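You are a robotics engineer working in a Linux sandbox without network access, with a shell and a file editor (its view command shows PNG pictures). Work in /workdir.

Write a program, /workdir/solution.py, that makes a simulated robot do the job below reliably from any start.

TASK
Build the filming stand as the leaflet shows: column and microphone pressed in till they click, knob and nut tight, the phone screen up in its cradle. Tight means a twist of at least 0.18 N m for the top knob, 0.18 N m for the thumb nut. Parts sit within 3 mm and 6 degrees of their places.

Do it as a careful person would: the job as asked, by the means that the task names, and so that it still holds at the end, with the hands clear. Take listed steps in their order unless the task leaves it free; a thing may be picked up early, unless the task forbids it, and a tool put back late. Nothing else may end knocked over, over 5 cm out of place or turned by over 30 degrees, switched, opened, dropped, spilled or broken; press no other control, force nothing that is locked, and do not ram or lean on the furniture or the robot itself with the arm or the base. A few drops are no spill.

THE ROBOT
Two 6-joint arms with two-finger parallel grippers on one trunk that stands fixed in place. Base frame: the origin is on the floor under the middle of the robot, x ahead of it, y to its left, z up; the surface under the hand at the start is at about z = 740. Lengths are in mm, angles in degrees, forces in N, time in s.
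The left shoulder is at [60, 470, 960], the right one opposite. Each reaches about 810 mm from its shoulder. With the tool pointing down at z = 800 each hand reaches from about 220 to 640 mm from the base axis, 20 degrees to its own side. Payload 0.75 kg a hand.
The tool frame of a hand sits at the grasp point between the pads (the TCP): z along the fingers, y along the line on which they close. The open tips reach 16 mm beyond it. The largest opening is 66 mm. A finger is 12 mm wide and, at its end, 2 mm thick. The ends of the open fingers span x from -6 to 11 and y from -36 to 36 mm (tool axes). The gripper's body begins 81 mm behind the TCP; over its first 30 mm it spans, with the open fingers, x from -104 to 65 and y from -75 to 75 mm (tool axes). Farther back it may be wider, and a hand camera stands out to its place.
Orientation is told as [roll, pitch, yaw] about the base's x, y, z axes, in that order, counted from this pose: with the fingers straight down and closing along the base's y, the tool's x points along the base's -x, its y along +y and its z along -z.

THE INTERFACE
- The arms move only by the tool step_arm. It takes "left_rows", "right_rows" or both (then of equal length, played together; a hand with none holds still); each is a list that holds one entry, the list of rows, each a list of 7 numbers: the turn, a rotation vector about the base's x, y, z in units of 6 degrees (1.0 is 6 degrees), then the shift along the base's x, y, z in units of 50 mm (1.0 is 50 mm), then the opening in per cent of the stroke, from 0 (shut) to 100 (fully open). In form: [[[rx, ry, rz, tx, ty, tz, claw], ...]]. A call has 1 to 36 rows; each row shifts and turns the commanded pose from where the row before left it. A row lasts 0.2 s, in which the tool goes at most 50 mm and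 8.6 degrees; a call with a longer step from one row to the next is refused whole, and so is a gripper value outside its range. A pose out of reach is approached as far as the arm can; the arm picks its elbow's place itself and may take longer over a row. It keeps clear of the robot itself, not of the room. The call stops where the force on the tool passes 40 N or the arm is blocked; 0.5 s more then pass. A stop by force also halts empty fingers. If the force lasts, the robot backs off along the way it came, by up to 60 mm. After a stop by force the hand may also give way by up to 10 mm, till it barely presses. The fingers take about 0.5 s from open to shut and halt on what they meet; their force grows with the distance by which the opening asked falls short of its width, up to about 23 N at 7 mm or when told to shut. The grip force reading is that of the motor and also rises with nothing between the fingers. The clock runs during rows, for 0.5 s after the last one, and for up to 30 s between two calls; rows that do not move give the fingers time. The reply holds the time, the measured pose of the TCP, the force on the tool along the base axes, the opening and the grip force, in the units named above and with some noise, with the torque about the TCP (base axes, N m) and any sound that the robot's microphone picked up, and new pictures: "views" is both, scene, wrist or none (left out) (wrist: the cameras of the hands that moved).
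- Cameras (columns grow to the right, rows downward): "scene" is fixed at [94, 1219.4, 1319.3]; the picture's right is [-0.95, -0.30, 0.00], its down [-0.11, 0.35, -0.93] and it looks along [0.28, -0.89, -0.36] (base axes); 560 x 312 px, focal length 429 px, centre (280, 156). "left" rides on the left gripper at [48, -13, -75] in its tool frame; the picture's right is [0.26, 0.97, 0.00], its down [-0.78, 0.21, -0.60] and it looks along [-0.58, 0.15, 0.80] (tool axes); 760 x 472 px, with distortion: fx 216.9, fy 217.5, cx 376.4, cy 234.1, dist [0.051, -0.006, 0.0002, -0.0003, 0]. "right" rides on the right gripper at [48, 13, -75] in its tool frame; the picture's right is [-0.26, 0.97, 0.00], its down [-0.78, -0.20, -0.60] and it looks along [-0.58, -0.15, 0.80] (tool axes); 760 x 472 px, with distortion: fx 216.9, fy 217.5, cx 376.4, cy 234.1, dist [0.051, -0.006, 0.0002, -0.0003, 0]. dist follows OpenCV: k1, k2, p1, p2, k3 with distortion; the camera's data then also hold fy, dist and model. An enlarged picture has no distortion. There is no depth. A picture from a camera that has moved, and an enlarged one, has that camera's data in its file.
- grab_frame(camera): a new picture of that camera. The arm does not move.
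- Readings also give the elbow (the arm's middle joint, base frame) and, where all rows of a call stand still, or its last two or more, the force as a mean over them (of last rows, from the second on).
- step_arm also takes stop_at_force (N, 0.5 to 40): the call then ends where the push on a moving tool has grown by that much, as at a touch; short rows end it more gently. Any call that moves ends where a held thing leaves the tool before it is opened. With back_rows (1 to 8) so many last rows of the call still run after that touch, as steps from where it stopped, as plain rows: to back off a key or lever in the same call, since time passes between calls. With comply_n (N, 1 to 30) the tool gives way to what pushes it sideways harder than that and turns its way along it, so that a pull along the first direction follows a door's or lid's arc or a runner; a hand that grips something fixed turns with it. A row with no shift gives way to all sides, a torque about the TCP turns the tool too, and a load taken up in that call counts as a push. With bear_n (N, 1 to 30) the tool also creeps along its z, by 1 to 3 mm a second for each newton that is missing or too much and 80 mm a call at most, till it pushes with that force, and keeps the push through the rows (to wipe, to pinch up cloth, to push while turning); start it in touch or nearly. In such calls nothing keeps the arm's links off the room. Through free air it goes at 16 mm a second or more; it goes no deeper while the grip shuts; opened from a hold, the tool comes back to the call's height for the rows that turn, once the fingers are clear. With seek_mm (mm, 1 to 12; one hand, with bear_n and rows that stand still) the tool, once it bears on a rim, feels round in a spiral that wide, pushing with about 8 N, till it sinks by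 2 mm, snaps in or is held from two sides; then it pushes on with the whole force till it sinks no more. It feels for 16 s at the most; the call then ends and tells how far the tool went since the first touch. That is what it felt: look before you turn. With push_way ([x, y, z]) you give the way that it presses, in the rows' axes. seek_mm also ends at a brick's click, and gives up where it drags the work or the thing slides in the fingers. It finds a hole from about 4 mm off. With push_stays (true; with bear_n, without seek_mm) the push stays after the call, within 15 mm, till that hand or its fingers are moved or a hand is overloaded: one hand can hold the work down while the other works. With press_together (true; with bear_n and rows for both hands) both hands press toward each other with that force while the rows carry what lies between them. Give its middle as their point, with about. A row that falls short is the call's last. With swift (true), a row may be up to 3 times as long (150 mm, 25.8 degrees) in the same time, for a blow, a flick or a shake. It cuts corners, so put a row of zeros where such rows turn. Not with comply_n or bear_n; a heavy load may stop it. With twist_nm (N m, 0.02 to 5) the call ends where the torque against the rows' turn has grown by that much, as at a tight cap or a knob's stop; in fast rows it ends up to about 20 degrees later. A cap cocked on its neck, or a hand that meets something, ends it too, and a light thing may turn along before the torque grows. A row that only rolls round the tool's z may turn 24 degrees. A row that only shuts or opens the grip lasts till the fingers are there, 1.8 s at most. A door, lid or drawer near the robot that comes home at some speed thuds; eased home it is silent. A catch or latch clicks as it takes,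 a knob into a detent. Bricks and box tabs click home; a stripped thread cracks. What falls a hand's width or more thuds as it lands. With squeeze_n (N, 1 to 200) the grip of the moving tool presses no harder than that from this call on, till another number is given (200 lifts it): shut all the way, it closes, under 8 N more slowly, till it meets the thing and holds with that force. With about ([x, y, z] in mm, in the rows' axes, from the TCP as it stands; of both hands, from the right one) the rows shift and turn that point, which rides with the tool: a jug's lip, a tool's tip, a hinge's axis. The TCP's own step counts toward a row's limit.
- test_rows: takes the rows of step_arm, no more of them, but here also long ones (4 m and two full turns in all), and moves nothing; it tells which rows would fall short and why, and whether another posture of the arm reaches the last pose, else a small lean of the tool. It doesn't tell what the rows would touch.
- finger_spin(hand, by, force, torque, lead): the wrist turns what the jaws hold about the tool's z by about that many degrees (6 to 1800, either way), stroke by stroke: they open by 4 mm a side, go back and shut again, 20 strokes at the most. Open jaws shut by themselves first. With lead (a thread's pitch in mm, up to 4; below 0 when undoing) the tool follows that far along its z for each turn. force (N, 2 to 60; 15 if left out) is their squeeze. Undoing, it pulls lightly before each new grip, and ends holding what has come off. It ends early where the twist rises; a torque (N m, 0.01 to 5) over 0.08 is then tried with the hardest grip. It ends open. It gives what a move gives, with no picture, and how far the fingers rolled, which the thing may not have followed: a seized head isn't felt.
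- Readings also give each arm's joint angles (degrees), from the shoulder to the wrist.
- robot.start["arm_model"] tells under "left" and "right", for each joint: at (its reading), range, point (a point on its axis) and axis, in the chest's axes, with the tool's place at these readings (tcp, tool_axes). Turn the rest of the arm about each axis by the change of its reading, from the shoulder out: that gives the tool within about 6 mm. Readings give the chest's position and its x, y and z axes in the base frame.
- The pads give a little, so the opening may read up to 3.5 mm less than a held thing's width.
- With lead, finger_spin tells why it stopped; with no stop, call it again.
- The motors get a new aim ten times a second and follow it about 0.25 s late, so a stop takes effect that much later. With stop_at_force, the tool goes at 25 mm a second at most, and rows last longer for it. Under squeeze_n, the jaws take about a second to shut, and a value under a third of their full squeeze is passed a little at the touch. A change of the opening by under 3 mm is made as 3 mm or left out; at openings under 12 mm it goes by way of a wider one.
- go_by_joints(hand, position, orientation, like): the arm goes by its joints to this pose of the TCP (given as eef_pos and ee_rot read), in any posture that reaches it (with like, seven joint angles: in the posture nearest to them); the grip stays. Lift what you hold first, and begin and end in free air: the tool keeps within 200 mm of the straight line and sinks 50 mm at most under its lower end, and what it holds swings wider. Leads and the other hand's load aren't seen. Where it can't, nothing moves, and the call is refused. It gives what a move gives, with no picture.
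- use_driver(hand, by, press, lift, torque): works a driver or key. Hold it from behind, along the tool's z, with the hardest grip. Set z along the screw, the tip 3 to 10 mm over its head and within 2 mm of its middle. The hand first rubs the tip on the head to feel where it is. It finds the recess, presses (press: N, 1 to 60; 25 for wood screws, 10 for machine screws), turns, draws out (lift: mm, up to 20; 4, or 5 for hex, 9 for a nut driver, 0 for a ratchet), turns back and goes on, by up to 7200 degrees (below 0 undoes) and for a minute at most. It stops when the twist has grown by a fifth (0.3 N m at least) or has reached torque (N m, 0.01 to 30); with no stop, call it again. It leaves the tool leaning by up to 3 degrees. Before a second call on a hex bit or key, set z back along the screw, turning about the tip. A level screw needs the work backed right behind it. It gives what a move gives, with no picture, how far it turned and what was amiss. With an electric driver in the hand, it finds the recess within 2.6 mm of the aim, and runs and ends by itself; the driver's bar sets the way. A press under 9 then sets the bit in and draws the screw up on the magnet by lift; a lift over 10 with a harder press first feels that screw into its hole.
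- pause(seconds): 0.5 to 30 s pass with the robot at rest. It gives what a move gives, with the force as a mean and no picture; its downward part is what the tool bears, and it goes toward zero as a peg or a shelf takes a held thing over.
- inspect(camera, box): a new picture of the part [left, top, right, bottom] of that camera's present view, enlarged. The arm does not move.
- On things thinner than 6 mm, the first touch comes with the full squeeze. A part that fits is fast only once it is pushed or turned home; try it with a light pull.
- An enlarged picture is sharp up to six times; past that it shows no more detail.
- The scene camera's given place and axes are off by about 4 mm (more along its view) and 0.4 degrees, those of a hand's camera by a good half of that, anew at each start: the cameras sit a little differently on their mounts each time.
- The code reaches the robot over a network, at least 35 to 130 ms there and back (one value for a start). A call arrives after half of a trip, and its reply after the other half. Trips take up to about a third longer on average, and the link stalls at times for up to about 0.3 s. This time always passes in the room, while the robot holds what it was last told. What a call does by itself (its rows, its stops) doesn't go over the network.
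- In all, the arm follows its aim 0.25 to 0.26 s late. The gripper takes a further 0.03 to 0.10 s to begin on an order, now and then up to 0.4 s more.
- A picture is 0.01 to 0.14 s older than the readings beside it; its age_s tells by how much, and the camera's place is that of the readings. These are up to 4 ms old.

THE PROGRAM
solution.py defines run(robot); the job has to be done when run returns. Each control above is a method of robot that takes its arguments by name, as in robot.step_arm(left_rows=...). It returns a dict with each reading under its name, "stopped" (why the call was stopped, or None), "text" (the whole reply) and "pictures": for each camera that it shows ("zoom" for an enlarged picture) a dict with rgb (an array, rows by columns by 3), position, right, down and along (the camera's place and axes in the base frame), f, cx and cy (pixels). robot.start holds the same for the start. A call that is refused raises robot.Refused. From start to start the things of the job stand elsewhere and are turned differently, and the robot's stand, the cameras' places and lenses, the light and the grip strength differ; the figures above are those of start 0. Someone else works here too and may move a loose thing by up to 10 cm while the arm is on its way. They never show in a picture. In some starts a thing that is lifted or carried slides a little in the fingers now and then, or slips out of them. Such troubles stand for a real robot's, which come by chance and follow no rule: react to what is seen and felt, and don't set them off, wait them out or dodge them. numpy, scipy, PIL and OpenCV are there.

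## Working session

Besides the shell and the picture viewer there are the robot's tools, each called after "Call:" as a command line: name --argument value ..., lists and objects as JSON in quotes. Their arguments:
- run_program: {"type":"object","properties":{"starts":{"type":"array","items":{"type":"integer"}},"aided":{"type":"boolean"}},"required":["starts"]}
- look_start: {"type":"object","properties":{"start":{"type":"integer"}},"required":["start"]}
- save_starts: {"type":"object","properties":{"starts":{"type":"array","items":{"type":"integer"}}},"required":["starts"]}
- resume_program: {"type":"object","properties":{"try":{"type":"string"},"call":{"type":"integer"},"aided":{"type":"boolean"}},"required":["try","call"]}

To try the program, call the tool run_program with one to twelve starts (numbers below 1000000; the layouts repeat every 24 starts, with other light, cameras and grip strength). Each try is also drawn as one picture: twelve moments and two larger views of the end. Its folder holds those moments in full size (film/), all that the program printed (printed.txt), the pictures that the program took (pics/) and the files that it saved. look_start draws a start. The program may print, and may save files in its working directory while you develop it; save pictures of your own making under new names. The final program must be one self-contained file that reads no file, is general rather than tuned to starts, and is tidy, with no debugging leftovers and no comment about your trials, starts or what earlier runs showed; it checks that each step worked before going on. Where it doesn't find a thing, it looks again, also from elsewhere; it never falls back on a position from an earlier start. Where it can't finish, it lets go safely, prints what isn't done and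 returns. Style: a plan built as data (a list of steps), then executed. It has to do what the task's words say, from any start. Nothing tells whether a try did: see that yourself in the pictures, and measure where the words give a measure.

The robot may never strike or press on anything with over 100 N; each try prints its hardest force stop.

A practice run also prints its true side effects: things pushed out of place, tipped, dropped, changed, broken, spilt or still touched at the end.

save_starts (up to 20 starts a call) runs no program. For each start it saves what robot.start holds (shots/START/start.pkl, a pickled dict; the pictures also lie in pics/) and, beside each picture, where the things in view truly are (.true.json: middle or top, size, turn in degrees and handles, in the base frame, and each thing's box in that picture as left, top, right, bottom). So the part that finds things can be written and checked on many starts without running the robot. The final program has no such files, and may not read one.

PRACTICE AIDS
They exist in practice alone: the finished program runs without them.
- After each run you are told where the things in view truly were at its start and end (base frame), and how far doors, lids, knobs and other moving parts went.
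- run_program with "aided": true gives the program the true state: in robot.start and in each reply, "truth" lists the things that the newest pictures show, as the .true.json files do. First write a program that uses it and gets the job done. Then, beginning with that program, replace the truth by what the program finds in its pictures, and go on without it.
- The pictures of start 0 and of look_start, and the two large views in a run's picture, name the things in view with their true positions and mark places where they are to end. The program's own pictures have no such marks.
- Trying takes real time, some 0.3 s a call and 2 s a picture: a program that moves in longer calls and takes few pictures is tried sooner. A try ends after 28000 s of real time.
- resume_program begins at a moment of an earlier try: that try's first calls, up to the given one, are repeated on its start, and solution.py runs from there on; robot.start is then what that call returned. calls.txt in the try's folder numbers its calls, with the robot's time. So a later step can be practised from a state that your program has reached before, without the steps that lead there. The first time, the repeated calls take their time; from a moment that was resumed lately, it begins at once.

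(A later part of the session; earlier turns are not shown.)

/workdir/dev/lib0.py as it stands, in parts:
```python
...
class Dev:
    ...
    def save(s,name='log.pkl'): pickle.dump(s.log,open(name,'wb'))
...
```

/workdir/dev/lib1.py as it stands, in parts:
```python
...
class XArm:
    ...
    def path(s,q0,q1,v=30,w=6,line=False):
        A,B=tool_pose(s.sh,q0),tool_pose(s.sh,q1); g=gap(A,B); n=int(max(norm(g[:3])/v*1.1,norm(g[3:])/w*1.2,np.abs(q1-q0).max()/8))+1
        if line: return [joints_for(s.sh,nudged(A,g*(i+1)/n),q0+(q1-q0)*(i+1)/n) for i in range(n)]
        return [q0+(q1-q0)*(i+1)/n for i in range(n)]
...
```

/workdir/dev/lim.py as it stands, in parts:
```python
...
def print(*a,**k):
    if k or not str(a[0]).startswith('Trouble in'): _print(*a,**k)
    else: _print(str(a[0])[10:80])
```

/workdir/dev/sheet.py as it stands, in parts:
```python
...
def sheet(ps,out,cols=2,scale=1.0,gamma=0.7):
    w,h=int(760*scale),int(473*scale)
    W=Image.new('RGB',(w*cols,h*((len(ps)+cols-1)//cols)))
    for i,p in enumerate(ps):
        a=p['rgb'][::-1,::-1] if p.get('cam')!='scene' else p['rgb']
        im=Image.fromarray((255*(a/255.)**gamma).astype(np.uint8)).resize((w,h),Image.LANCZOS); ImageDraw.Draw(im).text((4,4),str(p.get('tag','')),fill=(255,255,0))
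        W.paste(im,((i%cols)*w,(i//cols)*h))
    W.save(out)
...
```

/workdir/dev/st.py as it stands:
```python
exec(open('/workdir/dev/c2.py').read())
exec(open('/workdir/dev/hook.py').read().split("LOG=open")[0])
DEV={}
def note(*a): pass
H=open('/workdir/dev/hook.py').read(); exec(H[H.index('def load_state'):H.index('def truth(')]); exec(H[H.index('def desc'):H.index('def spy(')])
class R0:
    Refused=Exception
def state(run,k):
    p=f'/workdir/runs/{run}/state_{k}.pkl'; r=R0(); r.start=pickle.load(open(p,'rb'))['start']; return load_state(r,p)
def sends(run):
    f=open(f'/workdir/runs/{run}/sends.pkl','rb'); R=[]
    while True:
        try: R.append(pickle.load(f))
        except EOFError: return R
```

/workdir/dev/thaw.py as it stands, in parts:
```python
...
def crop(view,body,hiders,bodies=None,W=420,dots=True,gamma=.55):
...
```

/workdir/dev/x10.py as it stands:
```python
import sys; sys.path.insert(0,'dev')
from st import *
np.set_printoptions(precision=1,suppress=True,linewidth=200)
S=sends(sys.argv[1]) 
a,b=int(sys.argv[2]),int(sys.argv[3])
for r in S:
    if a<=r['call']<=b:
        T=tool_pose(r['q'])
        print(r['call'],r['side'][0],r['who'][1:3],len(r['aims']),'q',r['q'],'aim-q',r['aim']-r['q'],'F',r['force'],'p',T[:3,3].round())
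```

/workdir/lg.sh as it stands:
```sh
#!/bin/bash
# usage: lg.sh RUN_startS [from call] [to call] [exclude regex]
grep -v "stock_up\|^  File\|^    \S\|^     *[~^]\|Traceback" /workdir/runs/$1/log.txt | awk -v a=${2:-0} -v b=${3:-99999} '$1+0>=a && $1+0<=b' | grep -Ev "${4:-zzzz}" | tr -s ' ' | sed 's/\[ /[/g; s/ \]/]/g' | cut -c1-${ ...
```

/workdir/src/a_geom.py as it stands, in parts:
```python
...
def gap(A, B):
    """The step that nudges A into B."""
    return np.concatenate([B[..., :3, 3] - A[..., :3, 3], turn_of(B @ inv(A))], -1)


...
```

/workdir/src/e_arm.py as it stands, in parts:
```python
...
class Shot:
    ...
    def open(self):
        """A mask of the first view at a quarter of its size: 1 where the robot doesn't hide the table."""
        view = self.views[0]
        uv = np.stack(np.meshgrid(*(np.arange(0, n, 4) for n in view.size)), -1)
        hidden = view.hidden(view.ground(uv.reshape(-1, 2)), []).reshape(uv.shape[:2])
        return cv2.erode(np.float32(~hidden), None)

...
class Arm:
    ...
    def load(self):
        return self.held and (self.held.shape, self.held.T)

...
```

View /workdir/runs/031_start6/film/06_746s.png

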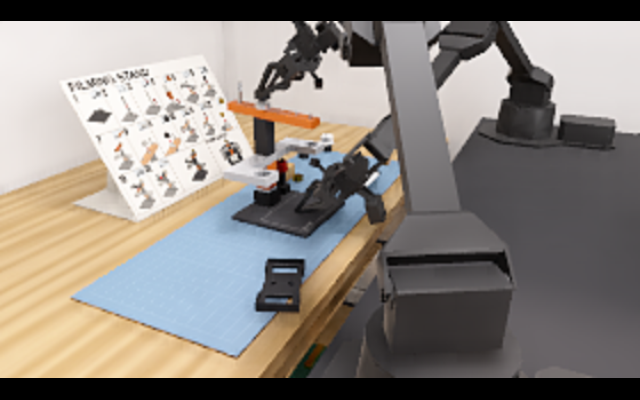

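```bash
cd /workdir; cat src/g_room.py; python3 - <<'E'
from PIL import Image
ims=[Image.open(f'runs/031_start6/film/{n}.png').crop((180,20,420,260)).resize((600,600),Image.LANCZOS) for n in ('05_536s','06_746s','07_1037s')]
o=Image.new('RGB',(1800,600)); [o.paste(i,(600*k,0)) for k,i in enumerate(ims)]; o.save('dev/sheet.png')
E
```

```text
# ---------------------------------------------------------------------------
# The room: what stands where, and ways through it
# ---------------------------------------------------------------------------
BACK_OFF, LIFT = 45.0, 40.0


def cheapest(costs, surcharge, slack=0.0, most=None):
    """The index of the least cost plus surcharge(index), which is dear to reckon; None if all are infinite.

    One that is within slack of the least will do, and so will the best of the most likely ones."""
    least, choice = np.inf, None
    for i in np.argsort(costs)[:most]:
        if not costs[i] + slack < least:
            break
        total = costs[i] + surcharge(i)
        if total < least:
            least, choice = total, i
    return choice


def crowding(room, least, ample, price):
    """The cost of so little room: nothing where it is ample, the price at the least, infinite below that."""
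    return np.where(room >= least, price * ((ample - np.minimum(room, ample)) / (ample - least)) ** 2, np.inf)


def strain(q):
    """The cost of a posture: infinite out of reach, and rising near the joints' limits."""
    room = np.minimum(q - JOINT_LOW, JOINT_HIGH - q) / (10, 10, 14, 40, 16, 25)
    return np.where(leeway(q) > 0, 20 * (np.maximum(1 - room, 0) ** 2).sum(-1), np.inf)


def travel_length(a, b):
    """About how many millimetres the hand's parts go from one posture to another."""
    return np.linalg.norm((a - b) * (8, 8, 7, 4, 4, 3), axis=-1)


class Room:
    # Ways out of a tight place: so far up, toward the shoulder and back along the tool
    LIFTS = ((0, 0, 0), (40, 0, 0), (10, 0, 50), (90, 20, 0), (70, 20, 70), (160, 60, 0), (140, 40, 90), (250, 130, 0),
             (320, 240, 0))

    def __init__(self, arms):
        self.arms = arms
        self.table, self.wall = Body("table", TABLE_SHAPE), Body("wall", WALL_SHAPE)
        self.stand = Body("stand", STAND_SHAPE)
        self.things, self.built, self.shunned = [Body("unseen", UNSEEN_SHAPE)], [], []

    def locate_stand(self):
        right, left = sorted(self.arms, key=lambda arm: -arm.sign)
        across = left.root[:3, 3] - right.root[:3, 3]
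        T = spin(2, np.degrees(np.arctan2(-across[0], across[1])))
        self.stand.T = shifted(T, right.root[:3, 3] - apply(T, right.shoulder[:3, 3]))

    @property
    def standing(self):
        return [body for body in self.things if all(body is not arm.held for arm in self.arms)]

    def obstacles(self, but=None):
        return [self.table, self.wall, self.stand] + [body for body in self.standing if body is not but]

    def loose(self, kind):
        return [body for body in self.things if body.name == kind and body not in self.built]

    def seat(self, step):
        """A step's host, and the pose in which its part is to sit."""
        host = next(body for body in self.built if body.name == step.host)
        return host, host.world @ pose(step.seat)

    def lift_for(self, part, least=LIFT):
        """How far a part has to rise to be free of what it sits in or on."""
        lifts = least + np.arange(0, 200, 10)
        free = clearance([(part.shape, shifted(part.world, np.outer(lifts, Z)))], self.obstacles(part), 7) > 6
        return lifts[free.argmax()]

    def raised(self, arm, q, height, pull, back):
        """The posture with the tool drawn back, higher and nearer to the shoulder, or nearer still if it must be."""
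        T = arm.frames(q)[-1] @ pose(-back * Z)
        inward = unit((arm.root[:3, 3] - T[:3, 3]) * (1, 1, 0))
        options = arm.joints(shifted(T, height * Z + np.outer(pull + np.arange(0, 300, 10), inward)))
        options = options[options[:, 2] > min(q[2], JOINT_LOW[2] + 6) - 1]
        if height == 0 or not len(options):
            return q
        lifted = np.clip(options[0], JOINT_LOW, JOINT_HIGH)
        if np.abs(lifted - q)[[3, 5]].max() > 60:
            lifted[3:] = q[3:]
        return lifted

    def room_for(self, arm, q, opening, cap=30):
        return clearance(arm.movers(q, opening, arm.load), self.obstacles() + arm.other.bodies, cap)

    def way_out(self, arm, q, opening):
        """Postures from q on, in which the tool edges away from the mat's middle and from all that is near."""
        steps, path, best = 20 * unit(np.array(list(np.ndindex(3, 3, 3))) - 1), [q], -np.inf
        while len(path) < 10 and self.room_for(arm, path[-1], opening, 45)[0] < 45:
            tools = shifted(arm.frames(path[-1])[-1], steps)
            options = arm.joints(tools)
            merits = self.room_for(arm, np.nan_to_num(options), opening, 45) + 0.3 * np.hypot(*tools[:, :2, 3].T)
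            merits[leeway(options) < min(leeway(q), 0) - 1] = -np.inf
            if merits.max() <= best:
                break
            best = merits.max()
            path.append(options[merits.argmax()])
        return path

    def route(self, arm, goal, opening):
        """A way from the arm's posture to the goal, lifted at either end as far as need be; the fingers change to
        the opening on its middle leg. Returns its postures, and the opening and the room in each."""
        ends = ((arm.q, arm.width), (goal, opening))
        least = min(8, *(self.room_for(arm, *end)[0] for end in ends)) - 1.5

        @cache
        def leg(a, b, *openings):
            path = np.linspace(a, b, int(travel_length(np.array(a), b) / 22) + 2)
            room = np.min([self.room_for(arm, path, each) for each in set(openings)], 0)
            return path, np.full(len(path), openings[-1]), room

        def legs(out, into):
            stations = [tuple(q) for q in out + into]
            openings = [arm.width] * len(out) + [opening] * len(into)
            return map(leg, stations, stations[1:], openings, openings[1:])

        def danger(i):
            total = 0
            for _, _, room in legs(*routes[i]):
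                if room.min() < least:
                    return np.inf
                total += 0.25 * ((30 - room[1:]) ** 2).sum()
            return total

        for tight in (False, True):
            first, last = (self.way_out(arm, *end) if tight else [end[0]] for end in ends)
            lifted = [[self.raised(arm, way[-1], *lift) for lift in self.LIFTS] for way in (first, last)]
            routes = [([*first, a], [b, *last[::-1]]) for a in lifted[0] for b in lifted[1]]
            choice = cheapest([travel_length(np.diff(a + b, axis=0), 0).sum() for a, b in routes], danger)
            if choice is not None:
                return map(np.concatenate, zip(*legs(*routes[choice])))
        raise Blocked(f"there is no free way for the {arm.side} arm")

    def travel(self, arm, goal, opening=Arm.STROKE):
        """Takes the arm to a posture: swiftly where there is room, slowly near things and at both ends."""
        if leeway(goal) < -4:
            raise Blocked(f"the {arm.side} arm can't reach that far")
        arm.trim = np.eye(4)
        path, openings, room = self.route(arm, goal, arm.width if arm.held else opening)
        lengths = travel_length(path[1:], path[:-1])
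        gone = np.concatenate([[0], np.cumsum(lengths)])
        pace = np.minimum(np.interp(room, (8, 30), (16, 55)), 16 + 0.4 * np.minimum(gone, gone[-1] - gone))
        rows = paced(np.column_stack([path, openings]), lengths / np.minimum(pace[1:], pace[:-1]))
        arm.follow(rows[:, :6], openings=None if arm.held else rows[:, 6])

    def vantage(self, arm, points, hiders, keep_off=(), across=None, ranges=(170, 230, 300, 380)):
        """A posture in which the arm's camera sees the points well, from across that direction if one is given.

        keep_off: shapes with their poses, which the arm must leave room for."""
        middle, mount = points.mean(0), arm.camera.T
        turns = aimed(*np.meshgrid(np.arange(0, 360, 15), np.arange(-15, 76, 15))).reshape(-1, 4, 4)
        turns = np.vstack([turns, turns @ spin(2, 180)])
        marks = [apply(mount, unit((0, -rise, 1)) * distance) for rise in (0.3, 0.65) for distance in ranges]
        q = np.vstack([arm.q] + [arm.joints(shifted(turns, middle - apply(turns, mark))) for mark in marks])
        q = q[leeway(q) > 0]
        cameras = arm.frames(q)[-1] @ mount
        sights, local = middle - cameras[:, :3, 3], apply(inv(cameras), middle)
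        distances, slant = np.linalg.norm(sights, axis=1), unit(sights)
        costs = strain(q) + np.abs(distances - ranges[0]) / 7 + np.minimum(travel_length(q, arm.q) / 50, 12)
        costs += np.where(unit(local) @ unit((0, -0.45, 1)) > 0.93, 0, np.inf) + 10 * (np.abs(q - arm.q).max(1) > 0)
        if across is None:
            costs += 80 * (1 + slant[:, 2])
        else:
            costs += 50 * (unit(slant[:, :2]) @ across[:2]) ** 2 + 60 * (slant[:, 2] + 0.55) ** 2
        obstacles = self.obstacles() + arm.other.bodies
        others = [Body("", shape, T) for shape, poses in keep_off for T in poses]

        def surcharge(i):
            unseen = hidden_from(cameras[i, :3, 3], points, hiders + arm.other.bodies).mean()
            movers = arm.movers(q[i], Arm.STROKE)
            cost = 150 * unseen + crowding(clearance(movers, obstacles, 35), 15, 35, 30)[0]
            return cost + crowding(clearance(movers, others, 50), 25, 50, 30)[0] if np.isfinite(cost) else cost

        i = cheapest(costs, surcharge, 8, 500)
        return None if i is None else q[i]
```

View /workdir/dev/sheet.png

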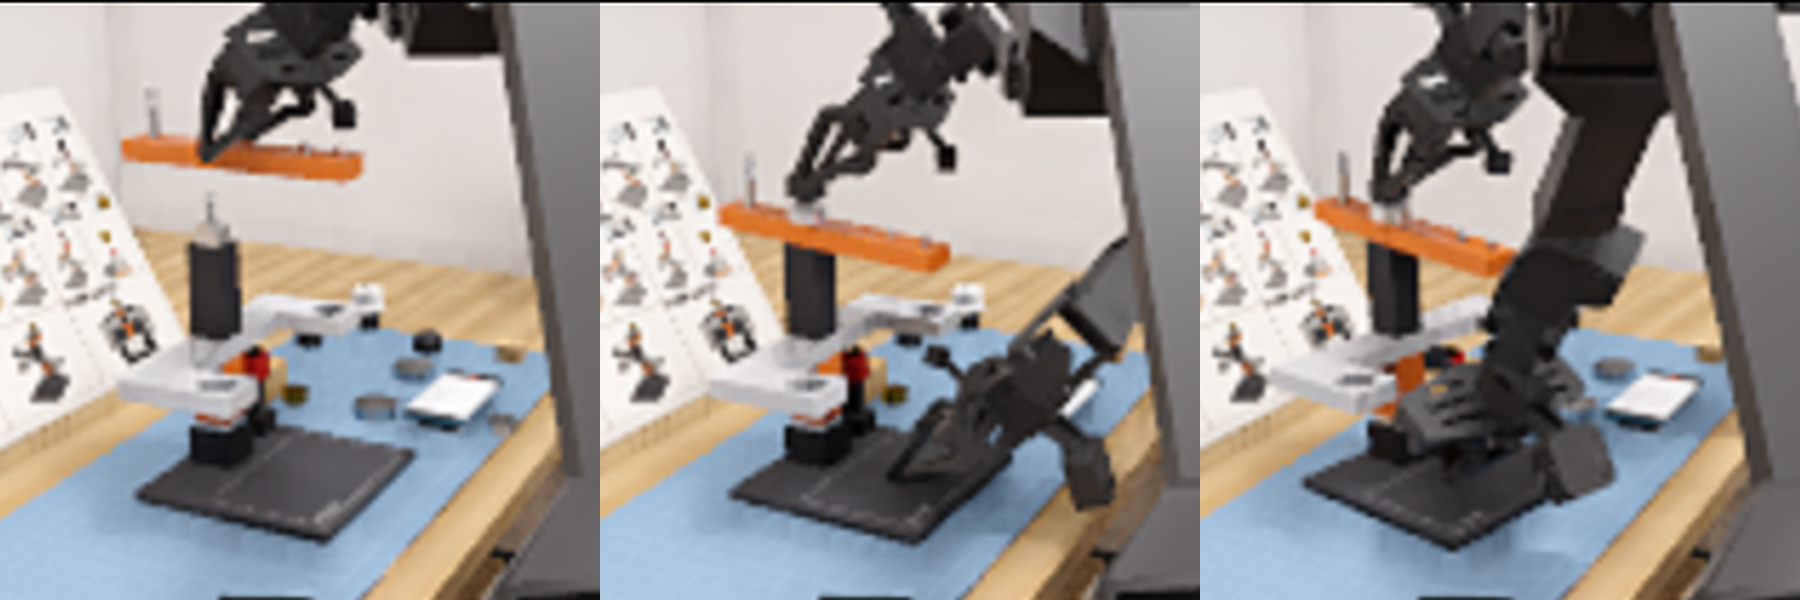

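```bash
cd /workdir; cat src/d_kin.py | head -40; cat > dev/x11.py <<'E'
import sys,os; sys.path.insert(0,'dev')
from st import *
np.set_printoptions(precision=1,suppress=True,linewidth=200)
for s in (0,1,2,3,4,5,6,7,8,9,13):
    run='031_start%d'%s; S=sends(run); row=[]
    def st(k):
        p=f'runs/{run}/state_{k}.pkl'
        if os.path.exists(p):
            d=pickle.load(open(p,'rb')); return d['things'][d['built'][0]][1],d['calls']
    for k in (10,16):
        a,b=st(k),st(k+1)
        if a and b:
            R=[r for r in S if a[1]<r['call']<b[1] and 'stroke' in r['who'] and len(r['aims'])>3]
            q=np.array([r['q'] for r in R[:6]])
            row+=[k,R[0]['side'][0],'elbow',q[:,2].min().round(),'q5',q[:,4].min().round(),'drift',gap(a[0],b[0])[[0,1,5]]]
    last=max(k for k in range(20) if st(k)); print(s,*row,'| total',gap(st(0)[0],st(last)[0])[[0,1,5]])
E
python3 dev/x11.py
```

```text
# ---------------------------------------------------------------------------
# Kinematics of one arm, from its shoulder: waist, shoulder, elbow, forearm roll, wrist pitch, wrist roll
# ---------------------------------------------------------------------------
UPPER_ARM, FOREARM, HAND = np.array([60.0, 0.0, 300.0]), 300.0, 199.7
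JOINT_AXES, JOINT_OFFSETS = (2, 1, 1, 0, 1, 0), (0 * X, 0 * X, UPPER_ARM, 0 * X, FOREARM * X, 0 * X)
TOOL = pose(HAND * X, spin(1, 90))
JOINT_LOW = np.array([-120, -80, 26, -160, 14, -167])
JOINT_HIGH = np.array([120, 66, 168, 160, 108, 167])


def frames(q):
    """The frames of the six joints, then that of the tool, for one posture or many."""
    angles = np.asarray(q, float) - (0, 0, 90, 0, 0, 0)
    T, result = np.eye(4), []
    for i, (axis, offset) in enumerate(zip(JOINT_AXES, JOINT_OFFSETS)):
        T = T @ shifted(spin(axis, angles[..., i]), offset)
        result.append(T)
    return result + [T @ TOOL]


def tool_pose(q):
    return frames(q)[-1]


def jacobian(q):
    """The tool's step (mm, degrees) for a degree of each joint."""
    *joints, tool = frames(q)
    axes = np.array([T[:3, axis] for T, axis in zip(joints, JOINT_AXES)])
    levers = tool[:3, 3] - np.array([T[:3, 3] for T in joints])
    return np.vstack([np.radians(np.cross(axes, levers)).T, axes.T])


def weighing(q):
    """The torque (N m) on each joint from a newton that hangs at the elbow, at the wrist and at the tool."""
    chain = frames(q)
    return np.stack([np.stack([(np.cross(Z, chain[k][..., :3, 3] - T[..., :3, 3]) * T[..., :3, axis]).sum(-1) * (j < k)
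                               for k in (2, 4, 6)], -1) for j, (T, axis) in enumerate(zip(chain, JOINT_AXES))], -2) / 1000


def joints_for(T):
0 10 r elbow 32.0 q5 60.0 drift [-3.  -0.4 -0.2] 16 l elbow 37.0 q5 38.0 drift [ 0.4 -1.6  0.4] | total [ 1.3 -0.4 -2. ]
1 10 r elbow 47.0 q5 80.0 drift [-2.8  3.  -0.9] 16 r elbow 42.0 q5 43.0 drift [-1.8  3.8  0.2] | total [-1.8  8.2 -1.6]
2 10 l elbow 45.0 q5 77.0 drift [-2.4 -0.6 -0.8] 16 l elbow 35.0 q5 69.0 drift [-0.1 -1.6  0.4] | total [-0.7 -1.  -1.9]
3 10 r elbow 47.0 q5 68.0 drift [-1.7 -0.2  0.1] 16 r elbow 38.0 q5 74.0 drift [2.7 2.9 4.1] | total [1.8 4.6 1.6]
4 10 r elbow 37.0 q5 68.0 drift [-2.8  0.9  0.5] 16 r elbow 43.0 q5 63.0 drift [1.  0.2 0.8] | total [ 1.1  3.9 -3. ]
5 10 l elbow 29.0 q5 72.0 drift [-1.4 -1.9 -0.5] | total [ 1.5 -2.6 -0.3]
6 10 l elbow 32.0 q5 68.0 drift [ 17.3  14.3 -14.3] 16 r elbow 32.0 q5 52.0 drift [-1.4 -0.8  0.9] | total [ 19.8  17.  -16. ]
7 10 r elbow 43.0 q5 73.0 drift [-3.5  0.3 -0.4] 16 r elbow 35.0 q5 49.0 drift [-0.4 -0.1 -0.5] | total [-0.8 -0.4 -1.8]
8 10 l elbow 39.0 q5 50.0 drift [-1.8 -0.8 -0.2] 16 l elbow 31.0 q5 42.0 drift [ 1.8 -2.4 -0.4] | total [ 4.4 -2.2 -4.3]
9 10 r elbow 41.0 q5 69.0 drift [-0.9 -0.5  1.1] 16 r elbow 44.0 q5 58.0 drift [ 4.4 -1.3 -0.5] | total [ 8.3 -3.  -5.6]
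13 10 l elbow 37.0 q5 38.0 drift [-2.2 -0.6 -1.2] | total [ 2.1  0.2 -0. ]
```

```bash
cd /workdir; ./lg.sh 031_start2 488 545 "  try|grip|screw|stroke" | cut -c1-330;  ./lg.sh 031_start9 1080 1135 "  try|grip|screw|stroke" | cut -c1-330; grep -h "GAUGE" runs/031_start*/log.txt | grep -v "GAUGE [a-z]" | tr -s ' '
```

```text
 501 972 fit060 study long s 0.92/76 boom 0.89/448 washer 0.90/140 knob 0.71/184 | base[-2. -0. -0. -0. 0. -0.4] hand[2. 0. 0.7 0. -0.5 0.1] column[-0.1 -0. -0.1 -0. 1.1 -0.7] boom[-0.4 -0. 
 502 972 fit061 gauge x1 knob 0.91/194 | knob[-1. 0.1 1.9 0.1 0.1 -0.4]
 502 972 GAUGE [-0.9 0.22 1.35 0.17 0.3 -0.43]
 502 972 TROUBLE the knob is not down on its seat
 539 1041 rss 389
 542 1060 fit062 study long s 0.93/79 boom 0.94/559 washer 0.85/95 knob 0.87/215 | 
 542 1060 GAUGE knob [-0.03 -0. -0.2 -0.31 -0.26 0.]
 542 1060 TURN l45u az-97 c24 75 r45^ az9 c0 [-22. -20. 22.] -0.20
1089 2282 fit108 study boom 0.28/28 knob 0.89/141 weight 0.23/47 weight 0.23/57 nut 0.29/68 | base[1. 1.7 -0. -0. 0. -0.7] hand[-1. -1.7 2.1 -0.1 0. 0.2] boom[0.5 -0.3 0. 0.5 0.6 -0.9] colum
1090 2282 fit109 gauge x7 LOST nut 0.30/60 | 
1094 2300 fit110 study column 0.38/9 long s 0.56/59 boom 0.16/81 washer 0.25/31 knob 0.68/164 weight 0.31/45 weight 0.34/77 nut 0.25/58 | base[-0.1 2.1 -0. 0. 0. 0.2] hand[0.1 -2.1 1.4 -0.3 
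1095 2300 fit111 gauge x4 nut 0.66/123 | nut[-1.5 4.9 5.3 0.1 0.2 -6.3]
1095 2300 GAUGE [-1.8 5.39 6.1 -0.19 0.12 -6.32]
1095 2300 TROUBLE the nut is not down on its seat
1131 2366 rss 399
1134 2383 fit112 study long s 0.83/5 boom 0.69/197 washer 0.58/18 knob 0.74/67 weight 0.65/103 weight 0.76/175 nut 0.76/153 | boom[-1.1 1.4 2.5 -0.7 -0.2 1.2] long s[-0.3 -0.3 -0.5 -0.3 -0. 
1134 2383 GAUGE nut [0.38 0.31 -0.59 -0.02 0.33 0.01]
1134 2383 TURN r50u az-4 c45 50 l30^ az27 c0 [-58. 20. 22.] -0.59
 709 1333 GAUGE [ 0.02 0.26 -0.18 0.29 0.02 0.01]
1158 2253 GAUGE [ 0.57 0.05 0.47 0.11 -0.08 -0. ]
 622 1186 GAUGE [-0.3 0.15 0.09 0.03 -0.09 -0. ]
1280 2552 GAUGE [ 0.4 0.57 -0.12 -0.06 0.06 -0. ]
 792 1570 GAUGE [ 0.13 -0.14 -0.04 0.01 0.35 -0.02]
 502 972 GAUGE [-0.9 0.22 1.35 0.17 0.3 -0.43]
 590 1169 GAUGE [ 0.02 -0.01 -0.28 0.43 -0.05 0.02]
 970 1934 GAUGE [ 0.46 0.18 0.07 0.46 -0.61 -0.1 ]
 507 981 GAUGE [ 0.05 0.1 0.07 0.24 -0.13 0. ]
 863 1766 GAUGE [ 0.24 0.25 0.3 -0.29 0.39 -0. ]
 638 1221 GAUGE [-0.07 -0.12 0.14 0.08 0.08 0. ]
1149 2263 GAUGE [ 0.19 0.31 0.28 -0.06 0.05 0. ]
 567 1124 GAUGE [-0.02 -0.02 -0.14 -0.08 0.43 -0. ]
 600 1215 GAUGE [ 0. -0.06 0.01 0.07 0.17 -0. ]
 987 2066 GAUGE [-0.17 0.24 0.3 -0.07 -0.04 -0. ]
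 558 1118 GAUGE [ 0. 0.05 -0.39 0.23 0.03 -0. ]
 953 1864 GAUGE [ 0.52 0.4 0.07 -0.13 0.03 -0. ]
 633 1296 GAUGE [-0.13 -0.02 -0.24 0. 0.56 -0. ]
1060 2175 GAUGE [ 0.34 -0.09 0.36 0.12 -0.17 -0. ]
 617 1256 GAUGE [ 0.3 -1.03 -1.46 0.67 0.13 0.01]
1095 2300 GAUGE [-1.8 5.39 6.1 -0.19 0.12 -6.32]
1199 2531 GAUGE [ 0.46 0.57 0.04 -0.13 0.24 -0.01]
```

```bash
cd /workdir; W=250 ./lg.sh 031_start1 1284 1410 "zzzz"; grep "stock_up" runs/031_start1/log.txt | tail -1 | cut -c1-600
```

```text
1284 2564 STATE 17 real 6370
1284 2564 choose ===== cradle [-109. 344. 0.] l55u az-132 c24 | l55u az-93 c17 [0. 0. 8.] True
1286 2570 fit121 look_at x7 cradle 0.68/460 | cradle[0.6 -0.4 0.4 0.3 0.4 -0.1]
1290 2576 grip 0 56.60
1292 2578 fit122 look_at_load x1 cradle 0.85/396 | 
1294 2583 fit123 look_at_load x3 cradle 0.88/421 | cradle[5.2 0.1 3.4 0.1 1.5 0.1]
1294 2583 choose ===== cradle [-51. 11. 229.] l55u az-93 c0 | l57u az-93 c0 [0. 0. 14.] True
1296 2585 fit124 look_at_load x1 cradle 0.84/407 | 
1299 2591 fit125 study cradle 0.80/706 column 1.00/9 yoke 0.64/141 long s 0.96/136 boom 0.64/201 washer 0.94/17 knob 0.95/73 lamp 0.83/111 weight 0.66/49 weight 0.66/71 nut 0.82/107 | base[0.4 0.7 0. 0. -0. -0.2] hand[0.2 -0.4 -1.4 -0.2 0.2 -0.4] boo
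1302 2593 fit126 study cradle 0.85/752 yoke 0.84/163 long s 0.96/132 boom 0.89/185 washer 0.75/3 knob 0.89/80 lamp 0.89/117 weight 0.65/56 weight 0.62/74 nut 0.82/75 | hand[0.4 -0.1 -0.7 -0.1 -0. 0.2] hand[0.2 0.2 -0.7 0.1 0.1 -0.1] boom[-0.7 -0.1 -0
1303 2595 try [0.43 -0.22 -5.96] [0.02 0.4 0.29 -0.26 -0.32 0.04] [-1. -1. -1. 1. 1. -1.] [-50. 49. 43. -45. 53. 64.]
1304 2596 > stopped in row 3 (left hand): the held thing left the tool; the commanded pose is now the measured one
1304 2596 TROUBLE the left arm was stopped (stopped in row 3 (left hand): the held thing left the tool; the commanded pose is now the measured one)
1307 2600 grip 66.00 65.80
1343 2664 rss 427
1375 2726 rss 448
1407 2794 rss 506
1407 2794 TROUBLE the cradle is nowhere to be seen
1799  3588 seek stock_up 1 leafl[231 100   0] base[-17   8   0] colum[38  7 14] micro[ 37 -55  16] short[38  7 48] yoke[ 38   7 104] long [ 38   7 119] boom[ 38   6 194] washe[ 38   6 210] knob[ 38   6 219] lamp[-17 -88  95] lamp[-14 103  95] weigh[ 93   4 209] weigh[ 93   4 222] nut[ 93   4 234] phone[ -91 -194   10] colum[  99 -159    0] micro[ -91 -359    1]
```

```bash
cd /workdir; W=250 ./lg.sh 031_start5 640 760 "zzzz"; python3 dev/x10.py 031_start5 645 668; cat src/h_search.py
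```

```text
 640 1254 grip 0 36.10
 642 1256 fit082 look_at_load x1 lamp 0.90/281 | 
 646 1269 fit083 look_at_load x1 lamp 0.96/298 | 
 650 1274 grip 54 54.30
 652 1277 fit084 look_at x1 lamp 0.90/302 | lamp[1.5 1.4 0.7 0.1 0.1 0.]
 652 1277 choose ===== lamp [-28. -119. 1.] l50^ az-10 c22 | l50^ az-120 c0 [0. 0. 38.] True
 656 1291 fit085 look_at x1 lamp 0.94/290 | lamp[-0.4 -1.3 -1. -0.1 0. 0.]
 660 1297 try [-0.91 0.34 -0.05] [-0.02 -0.27 0.5 -0.03 -0.2 -0.04] [-1. -1. 1. 1. -1. -1.] [-65. 65. 49. 61. 46. 94.]
 661 1298 grip 0 35.60
 663 1300 fit086 look_at_load x1 lamp 0.90/158 | lamp[-0.9 -0.1 -0.2 0. -0. 0.]
 664 1305 > heard: thud, thud, thud stopped in row 12 (left hand): the held thing left the tool; the commanded pose is now the measured one
 664 1305 TROUBLE the left arm was stopped (stopped in row 12 (left hand): the held thing left the tool; the commanded pose is now the measured one)
 699 1369 rss 401
 731 1437 rss 453
645 r ['travel', 'approach'] 12 q [ 41.4  40.6  76.4  10.8  40.  -28.3] aim-q [-0.1 -0.6 -0.8  0.1 -0.3 -0.1] F [-3.6 -2.4 -0.4] p [ 424.  406. -129.]
647 r ['trace', 'glide'] 5 q [ 41.2  43.4  77.5  11.9  35.9 -29.6] aim-q [-0.2 -0.3 -0.4  0.4  0.1 -0.6] F [0.2 0.4 0.9] p [ 426.  405. -159.]
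648 r ['trace', 'glide'] 6 q [ 41.2  44.5  77.5  12.2  34.9 -29.9] aim-q [-0.1 -0.  -0.7  0.6 -0.1 -0.8] F [-2.7 -3.6  3.8] p [ 427.  405. -168.]
649 r ['withdraw', 'set_down'] 3 q [ 41.2  44.4  77.4  12.3  34.9 -30.2] aim-q [-0.1 -1.3 -0.4 -0.1 -0.1  0.1] F [ 0.3 -0.3 -0.4] p [ 427.  406. -167.]
650 r ['g', 'withdraw'] 1 q [ 41.2  44.5  77.3  12.5  35.  -30.3] aim-q [-0.1 -1.3 -0.4 -0.3 -0.1  0.2] F [-0.1  0.5 -0.9] p [ 426.  406. -167.]
651 r ['trace', 'glide'] 7 q [ 40.9  38.4  79.3  11.3  38.8 -29.1] aim-q [-0.3 -2.1 -0.2  0.1  0.3 -0.2] F [ 3.7  3.3 -2.1] p [ 422.  398. -123.]
653 r ['travel', 'park'] 18 q [ -8.  -20.2 105.3  -0.1  89.9  -0.1] aim-q [-0.2 -0.7 -0.5  0.   0.5  0.1] F [ 2.6 -0.4  1.9] p [267. -38. 129.]
655 l ['travel', 'approach'] 25 q [-66.1  57.1  55.6  60.6  47.5  93.3] aim-q [ 0.2 -0.6 -0.5  0.5 -0.4 -0.3] F [-2.6  5.2  1.3] p [ 384. -550. -122.]
657 l ['trace', 'glide'] 4 q [-65.5  61.1  51.9  60.8  46.9  93.2] aim-q [ 0.2 -0.7 -0.3  0.5 -0.6 -0.2] F [-1.6  5.6  2.3] p [ 392. -553. -143.]
658 l ['trace', 'glide'] 4 q [-64.9  63.5  49.6  61.   46.4  93.3] aim-q [ 0.2 -0.8 -0.2  0.3 -0.6  0. ] F [-0.9  3.9  3.4] p [ 399. -554. -157.]
659 l ['trace', 'glide'] 3 q [-64.4  64.7  48.5  60.7  45.5  93.9] aim-q [ 0.  -0.6 -0.4  0.2  0.  -0.3] F [-2.5  5.8  1.2] p [ 403. -555. -163.]
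660 l ['settle', 'reach_for'] 5 q [-64.6  64.5  49.   60.8  45.8  93.6] aim-q [ 0.2 -0.4 -1.   0.2  0.2 -0. ] F [-2.3  6.5  1.9] p [ 401. -554. -164.]
661 l ['g', 'shut'] 1 q [-64.6  64.9  48.1  60.5  46.4  94.1] aim-q [ 0.1 -0.8 -0.   0.5 -0.4 -0.6] F [-2.7  5.3  1.6] p [ 402. -554. -163.]
662 l ['trace', 'glide'] 7 q [-64.6  60.7  49.   57.8  48.7  98. ] aim-q [-0.  -2.5  0.1  0.3 -0.3 -0.1] F [ 3.1 -5.8 -2.9] p [ 402. -551. -127.]
664 l ['travel', 'approach'] 36 q [-74.4  40.   51.3  51.7  67.9 107. ] aim-q [0. 0. 0. 0. 0. 0.] F [0.4 0.5 0. ] p [ 305. -549.   68.]
667 l ['travel', 'park'] 21 q [ -7.9 -20.2 105.1   0.   90.    0. ] aim-q [ 0.  -0.8 -0.  -0.2 -0.1 -0.3] F [ 2.6 -0.8  0.8] p [267. -37. 130.]
668 r ['travel', 'sweep'] 14 q [42.2  8.  88.4 -9.1 75.7 41.4] aim-q [ 0.3 -0.2 -1.  -0.5 -0.1  0.5] F [-1.  -1.7  0.3] p [337. 264.  60.]
# ---------------------------------------------------------------------------
# Finding parts
# ---------------------------------------------------------------------------
# Each paint's tones against those of the mat: means, then standard deviations
PAINTS = {
    "mat": ((-0.1, 0.0, 0.0), (0.4, 0.08, 0.03)), "wood": ((-0.1, -0.68, -0.03), (0.4, 0.15, 0.035)),
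    "pale": ((0.15, -0.3, 0.02), (0.22, 0.08, 0.03)), "dark": ((-0.75, -0.23, 0.04), (0.33, 0.11, 0.03)),
    "orange": ((-0.25, -1.15, 0.03), (0.3, 0.3, 0.06)), "brass": ((-0.25, -0.95, -0.2), (0.3, 0.28, 0.07)),
    "red": ((-0.55, -1.0, 0.4), (0.35, 0.35, 0.16)),
}


def paints_in(view, uv):
    """The chance of each paint at these pixels."""
    if view.paints is None:
        tone, blue = tones(cv2.GaussianBlur(view.rgb, (0, 0), 0.8)), blue_and_wood(view)[0]
        tone -= np.median(tone[blue], 0) if blue.sum() > 2000 else np.float32((5.2, 0.32, -0.02))
        odds = np.stack([(1 + (((tone - np.float32(mean)) / np.float32(spread)) ** 2).sum(-1) / 8) ** -5.5
                         for mean, spread in PAINTS.values()], -1)
        view.paints = np.uint8(255 * odds / (odds.sum(-1, keepdims=True) + 0.003) + 0.5)
    return view.sample(view.paints, uv) / np.float32(255)


def paint_at(kind, points):
    layers = KINDS[kind][0]
    return np.array([list(PAINTS).index(name) for name in layers])[np.searchsorted(list(layers.values()), points[:, 2])]


def ground_at(points, base=None):
    """The height of what a thing would rest on there."""
    height = np.interp((np.abs(points[..., :2]) - MAT_HALF).max(-1), (0, 25), (0, TABLE_LEVEL))
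    if base is None:
        return height
    return np.where(np.abs((points[..., :2] - base.place[:2]) @ base.world[:2, :2]).max(-1) < 84, 11.7, height)


def resting(kind, tilts):
    """The pose in which a part so tilted lies on level ground with its middle over the origin."""
    T, shape = spin(0, tilts[0]) @ spin(1, tilts[1]), SHAPES[kind]
    return shifted(T, -np.append(apply(T, shape.middle)[:2], apply(T, shape.hull)[:, 2].min()))


def leaning(body):
    """Poses in which the body would lean over the mat's edge, if it lies on that."""
    middle = apply(body.world, body.shape.middle)
    beyond = np.abs(middle[:2]) - MAT_HALF
    if abs(beyond.max()) > body.shape.radius + 3 or body.shape.radius > 50:
        return []
    outward = np.sign(middle) * (X, Y)[beyond.argmax()]
    return [pose(middle - Z, turn(np.cross(Z, outward) * angle)) @ pose(-middle) @ body.world for angle in (12, 25, 40)]


def paint_share(body, views, hiders):
    """How well the body's paints agree with the views."""
    skin, agreement = apply(body.world, body.shape.skin), [[0.0]]
    for view in views:
        shown = view.inside(view.project(skin)) & ~view.hidden(skin, [body] + hiders)
        if shown.any():
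            chances = paints_in(view, view.project(skin[shown])[None])[0]
            agreement.append(chances[np.arange(len(chances)), paint_at(body.name, body.shape.skin[shown])])
    return float(np.concatenate(agreement).mean())


def merit_of(score):
    """How well a fit went, from 0 to 1, by the share and the number of its points that found an edge."""
    share, count = score
    return share * count / (count + 15)


def thinned(count, most):
    return np.linspace(0, count - 1, min(count, most)).astype(int)


class Search:
    """Finds parts in shots: first on plans of the edges and paints that the views agree on, then by a fit."""
    CELL, LAYER = 2.5, 4.0

    def __init__(self, shots, known):
        self.shots, self.known, self.layers = shots, known, {}
        self.base = next((body for body in known if body.name == "base"), None)
        self.grid = np.stack(np.meshgrid(np.arange(-230, 320, self.CELL), np.arange(-600, 600, self.CELL),
                                         indexing="ij"), -1)
        self.ground = ground_at(self.grid, self.base)

    def layer(self, index):
        """At a height over the ground: the edges' direction (its angle doubled), then the chance of each paint."""
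        if index not in self.layers:
            points = np.dstack([self.grid, self.ground + index * self.LAYER])
            total, weights = 0, 0.02
            for shot in self.shots:
                view, ray = shot.views[0], shot.camera.place - points
                uv, square = view.project(points), (ray ** 2).sum(-1)
                weight = np.minimum(300 * ray[..., 2].clip(0) / square, 1) ** 3 * view.inside(uv)
                weight = weight.astype(np.float32) * view.sample(shot.open, uv / 4)
                plan = view.sample(view.level(1), uv)
                gx, gy = (cv2.Sobel(plan, -1, *order) / 4 for order in ((0, 1), (1, 0)))
                xx, yy, xy = (gx * gx).mean(-1), (gy * gy).mean(-1), (gx * gy).mean(-1)
                edges = np.dstack([xx - yy, 2 * xy]) / (xx + yy + 0.1 ** 2)[..., None]
                total = total + weight[..., None] * np.dstack([edges, paints_in(view, uv)])
                weights = weights + weight
            self.layers[index] = np.moveaxis(total / weights[..., None], -1, 0).astype(np.float32, order="C")
        return self.layers[index]

    def guesses(self, kind, T, count):
        """The likeliest poses for a part that rests like T, with their scores."""
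        shape, back = SHAPES[kind], inv(T)
        eyes = apply(back, circle(450, 1000, n=6))
        points, tangents, kinds = shape.outline(apply(back, 1000 * Z))
        tangents = tangents @ T[:3, :3].T
        shown = np.mean([~shape.hides(points, eye, -0.35) for eye in eyes], 0) > 0.7
        chosen = np.flatnonzero(shown & (np.abs(tangents[:, 2]) < 0.4) & (kinds == STEP))
        chosen = chosen[thinned(len(chosen), 70)]
        faces = shape.skin[np.all([~shape.hides(shape.skin, eye, -0.35) for eye in eyes], 0)]
        faces = faces[np.argsort(-cKDTree(points).query(faces)[0].clip(0, 4), kind="stable")[:len(faces) // 2]]
        faces = faces[thinned(len(faces), 20)]
        marks, paints = apply(T, np.vstack([points[chosen], faces])), paint_at(kind, faces)
        layers = [self.layer(index) for index in np.round(marks[:, 2] / self.LAYER).astype(int)]
        tinted = np.mean([layer[2 + paint] for layer, paint in zip(layers[len(chosen):], paints)], 0)
        size = int(shape.radius / self.CELL)
        cells = np.argwhere(cv2.blur(tinted, (size, size)) > 0.06)
        flat, width = cells @ (tinted.shape[1], 1), tinted.shape[1]
        period = KINDS[kind][1] if tilt_of(T) < 5 else 360
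        bearings, found = np.degrees(np.arctan2(tangents[chosen, 1], tangents[chosen, 0])), []
        for yaw in np.linspace(0, period, max(1, int(period * shape.radius / 250)), endpoint=False):
            offsets = np.round(apply(spin(2, yaw), marks)[:, :2] / self.CELL).astype(int) @ (width, 1)
            edge, tint = np.zeros((2, len(cells)), np.float32)
            for layer, offset, angle in zip(layers, offsets, np.radians(2 * (bearings + yaw))):
                for channel, factor in enumerate((np.cos(angle), np.sin(angle))):
                    edge -= np.float32(factor) * layer[channel].take(flat + offset, mode="clip")
            for layer, offset, paint in zip(layers[len(chosen):], offsets[len(chosen):], paints):
                tint += layer[2 + paint].take(flat + offset, mode="clip")
            score = (edge / len(chosen)).clip(0) * (0.15 + tint / len(faces))
            found += [(score[i], *cells[i], yaw) for i in np.argsort(-score)[:150]]
        kept = []
        for score, i, j, yaw in sorted(found, reverse=True):
            if all(np.hypot(i - a, j - b) > 4 or abs(wrap(yaw - c, period or 1)) > 25 for _, a, b, c in kept):
                kept.append((score, i, j, yaw))
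                if len(kept) == count:
                    break
        return [(score, shifted(spin(2, yaw), (*self.grid[i, j], self.ground[i, j])) @ T) for score, i, j, yaw in kept]

    def leaflet(self):
        """Where the leaflet stands: on the edge, as long as its foot, that has wood before it and paper behind it."""
        across, wood = self.layer(0)[[0, 2 + list(PAINTS).index("wood")]]
        spots = np.stack(np.meshgrid(np.arange(165, 300, 2), np.arange(-150, 250, 10), [0]), -1).reshape(-1, 3)
        poses = shifted(spin(2, np.arange(-15, 15.5)), spots[:, None]).reshape(-1, 4, 4)

        def along_foot(plan, x):
            points = apply(poses, x * X + np.outer(np.linspace(-200, 200, 21), Y))[..., :2]
            cells = ((points - self.grid[0, 0]) / self.CELL).round().astype(int)
            return plan[cells[..., 0].clip(0, len(plan) - 1), cells[..., 1]].mean(1)

        return poses[(along_foot(across, 0) + along_foot(wood, -10) - along_foot(wood, 10)).argmax()]

    def overlaps(self, body):
        core = body.shape.middle + 0.7 * (body.shape.skin - body.shape.middle)
        points = apply(body.world, core)
        return any((other.shape.distance(apply(inv(other.world), points), 1) < -1).mean() > 0.25
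                   for other in self.known if not other.name.endswith("rest"))

    def rate(self, body):
        """Fits the body to the nearest shots; returns its merit there."""
        middle = apply(body.world, body.shape.middle)
        shots = [shot for shot in self.shots if shot.sees(middle, self.known)]
        shots = sorted(shots, key=lambda shot: norm(shot.camera.place - middle))[:5]
        views = [shot.views[int(shot.views[1].inside(shot.views[1].project(middle), 15))] for shot in shots]
        score = fit(views, [body], {body: (4, 4, 3, 4, 4, 4)}, self.known, (6, 4, 2, 1))[body]
        return merit_of(score) * min(1, paint_share(body, views, self.known) / 0.3)

    def find(self, kind, hints=()):
        """The thing of this kind that shows best, or None. hints: poses in which it may well be."""
        usual, *others = [resting(kind, tilts) for tilts in KINDS[kind][2]]
        hints = [*hints, *(body.world @ pose(4 * Z) for body in self.known if body.name == kind + " rest")]
        rated = []

        def best_of(poses, count):
            bodies = [body for body in (Body(kind, SHAPES[kind], T) for T in poses) if not self.overlaps(body)]
            rated.extend((self.rate(body), body) for body in bodies[:count])
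            return max(rated, key=lambda entry: entry[0], default=(0, None))

        for rests in ([usual] + [shifted(usual, 11.4 * Z)] * (kind == "phone"), others):
            guesses = sorted((guess for T in rests for guess in self.guesses(kind, T, 12)), key=lambda guess: -guess[0])
            merit, body = best_of(hints + [T for _, T in guesses], 4 + len(hints))
            if body and merit < 0.7:
                merit, body = best_of(leaning(body), 9)
            if merit > 0.55:
                break
        return body if merit > 0.4 else None
```

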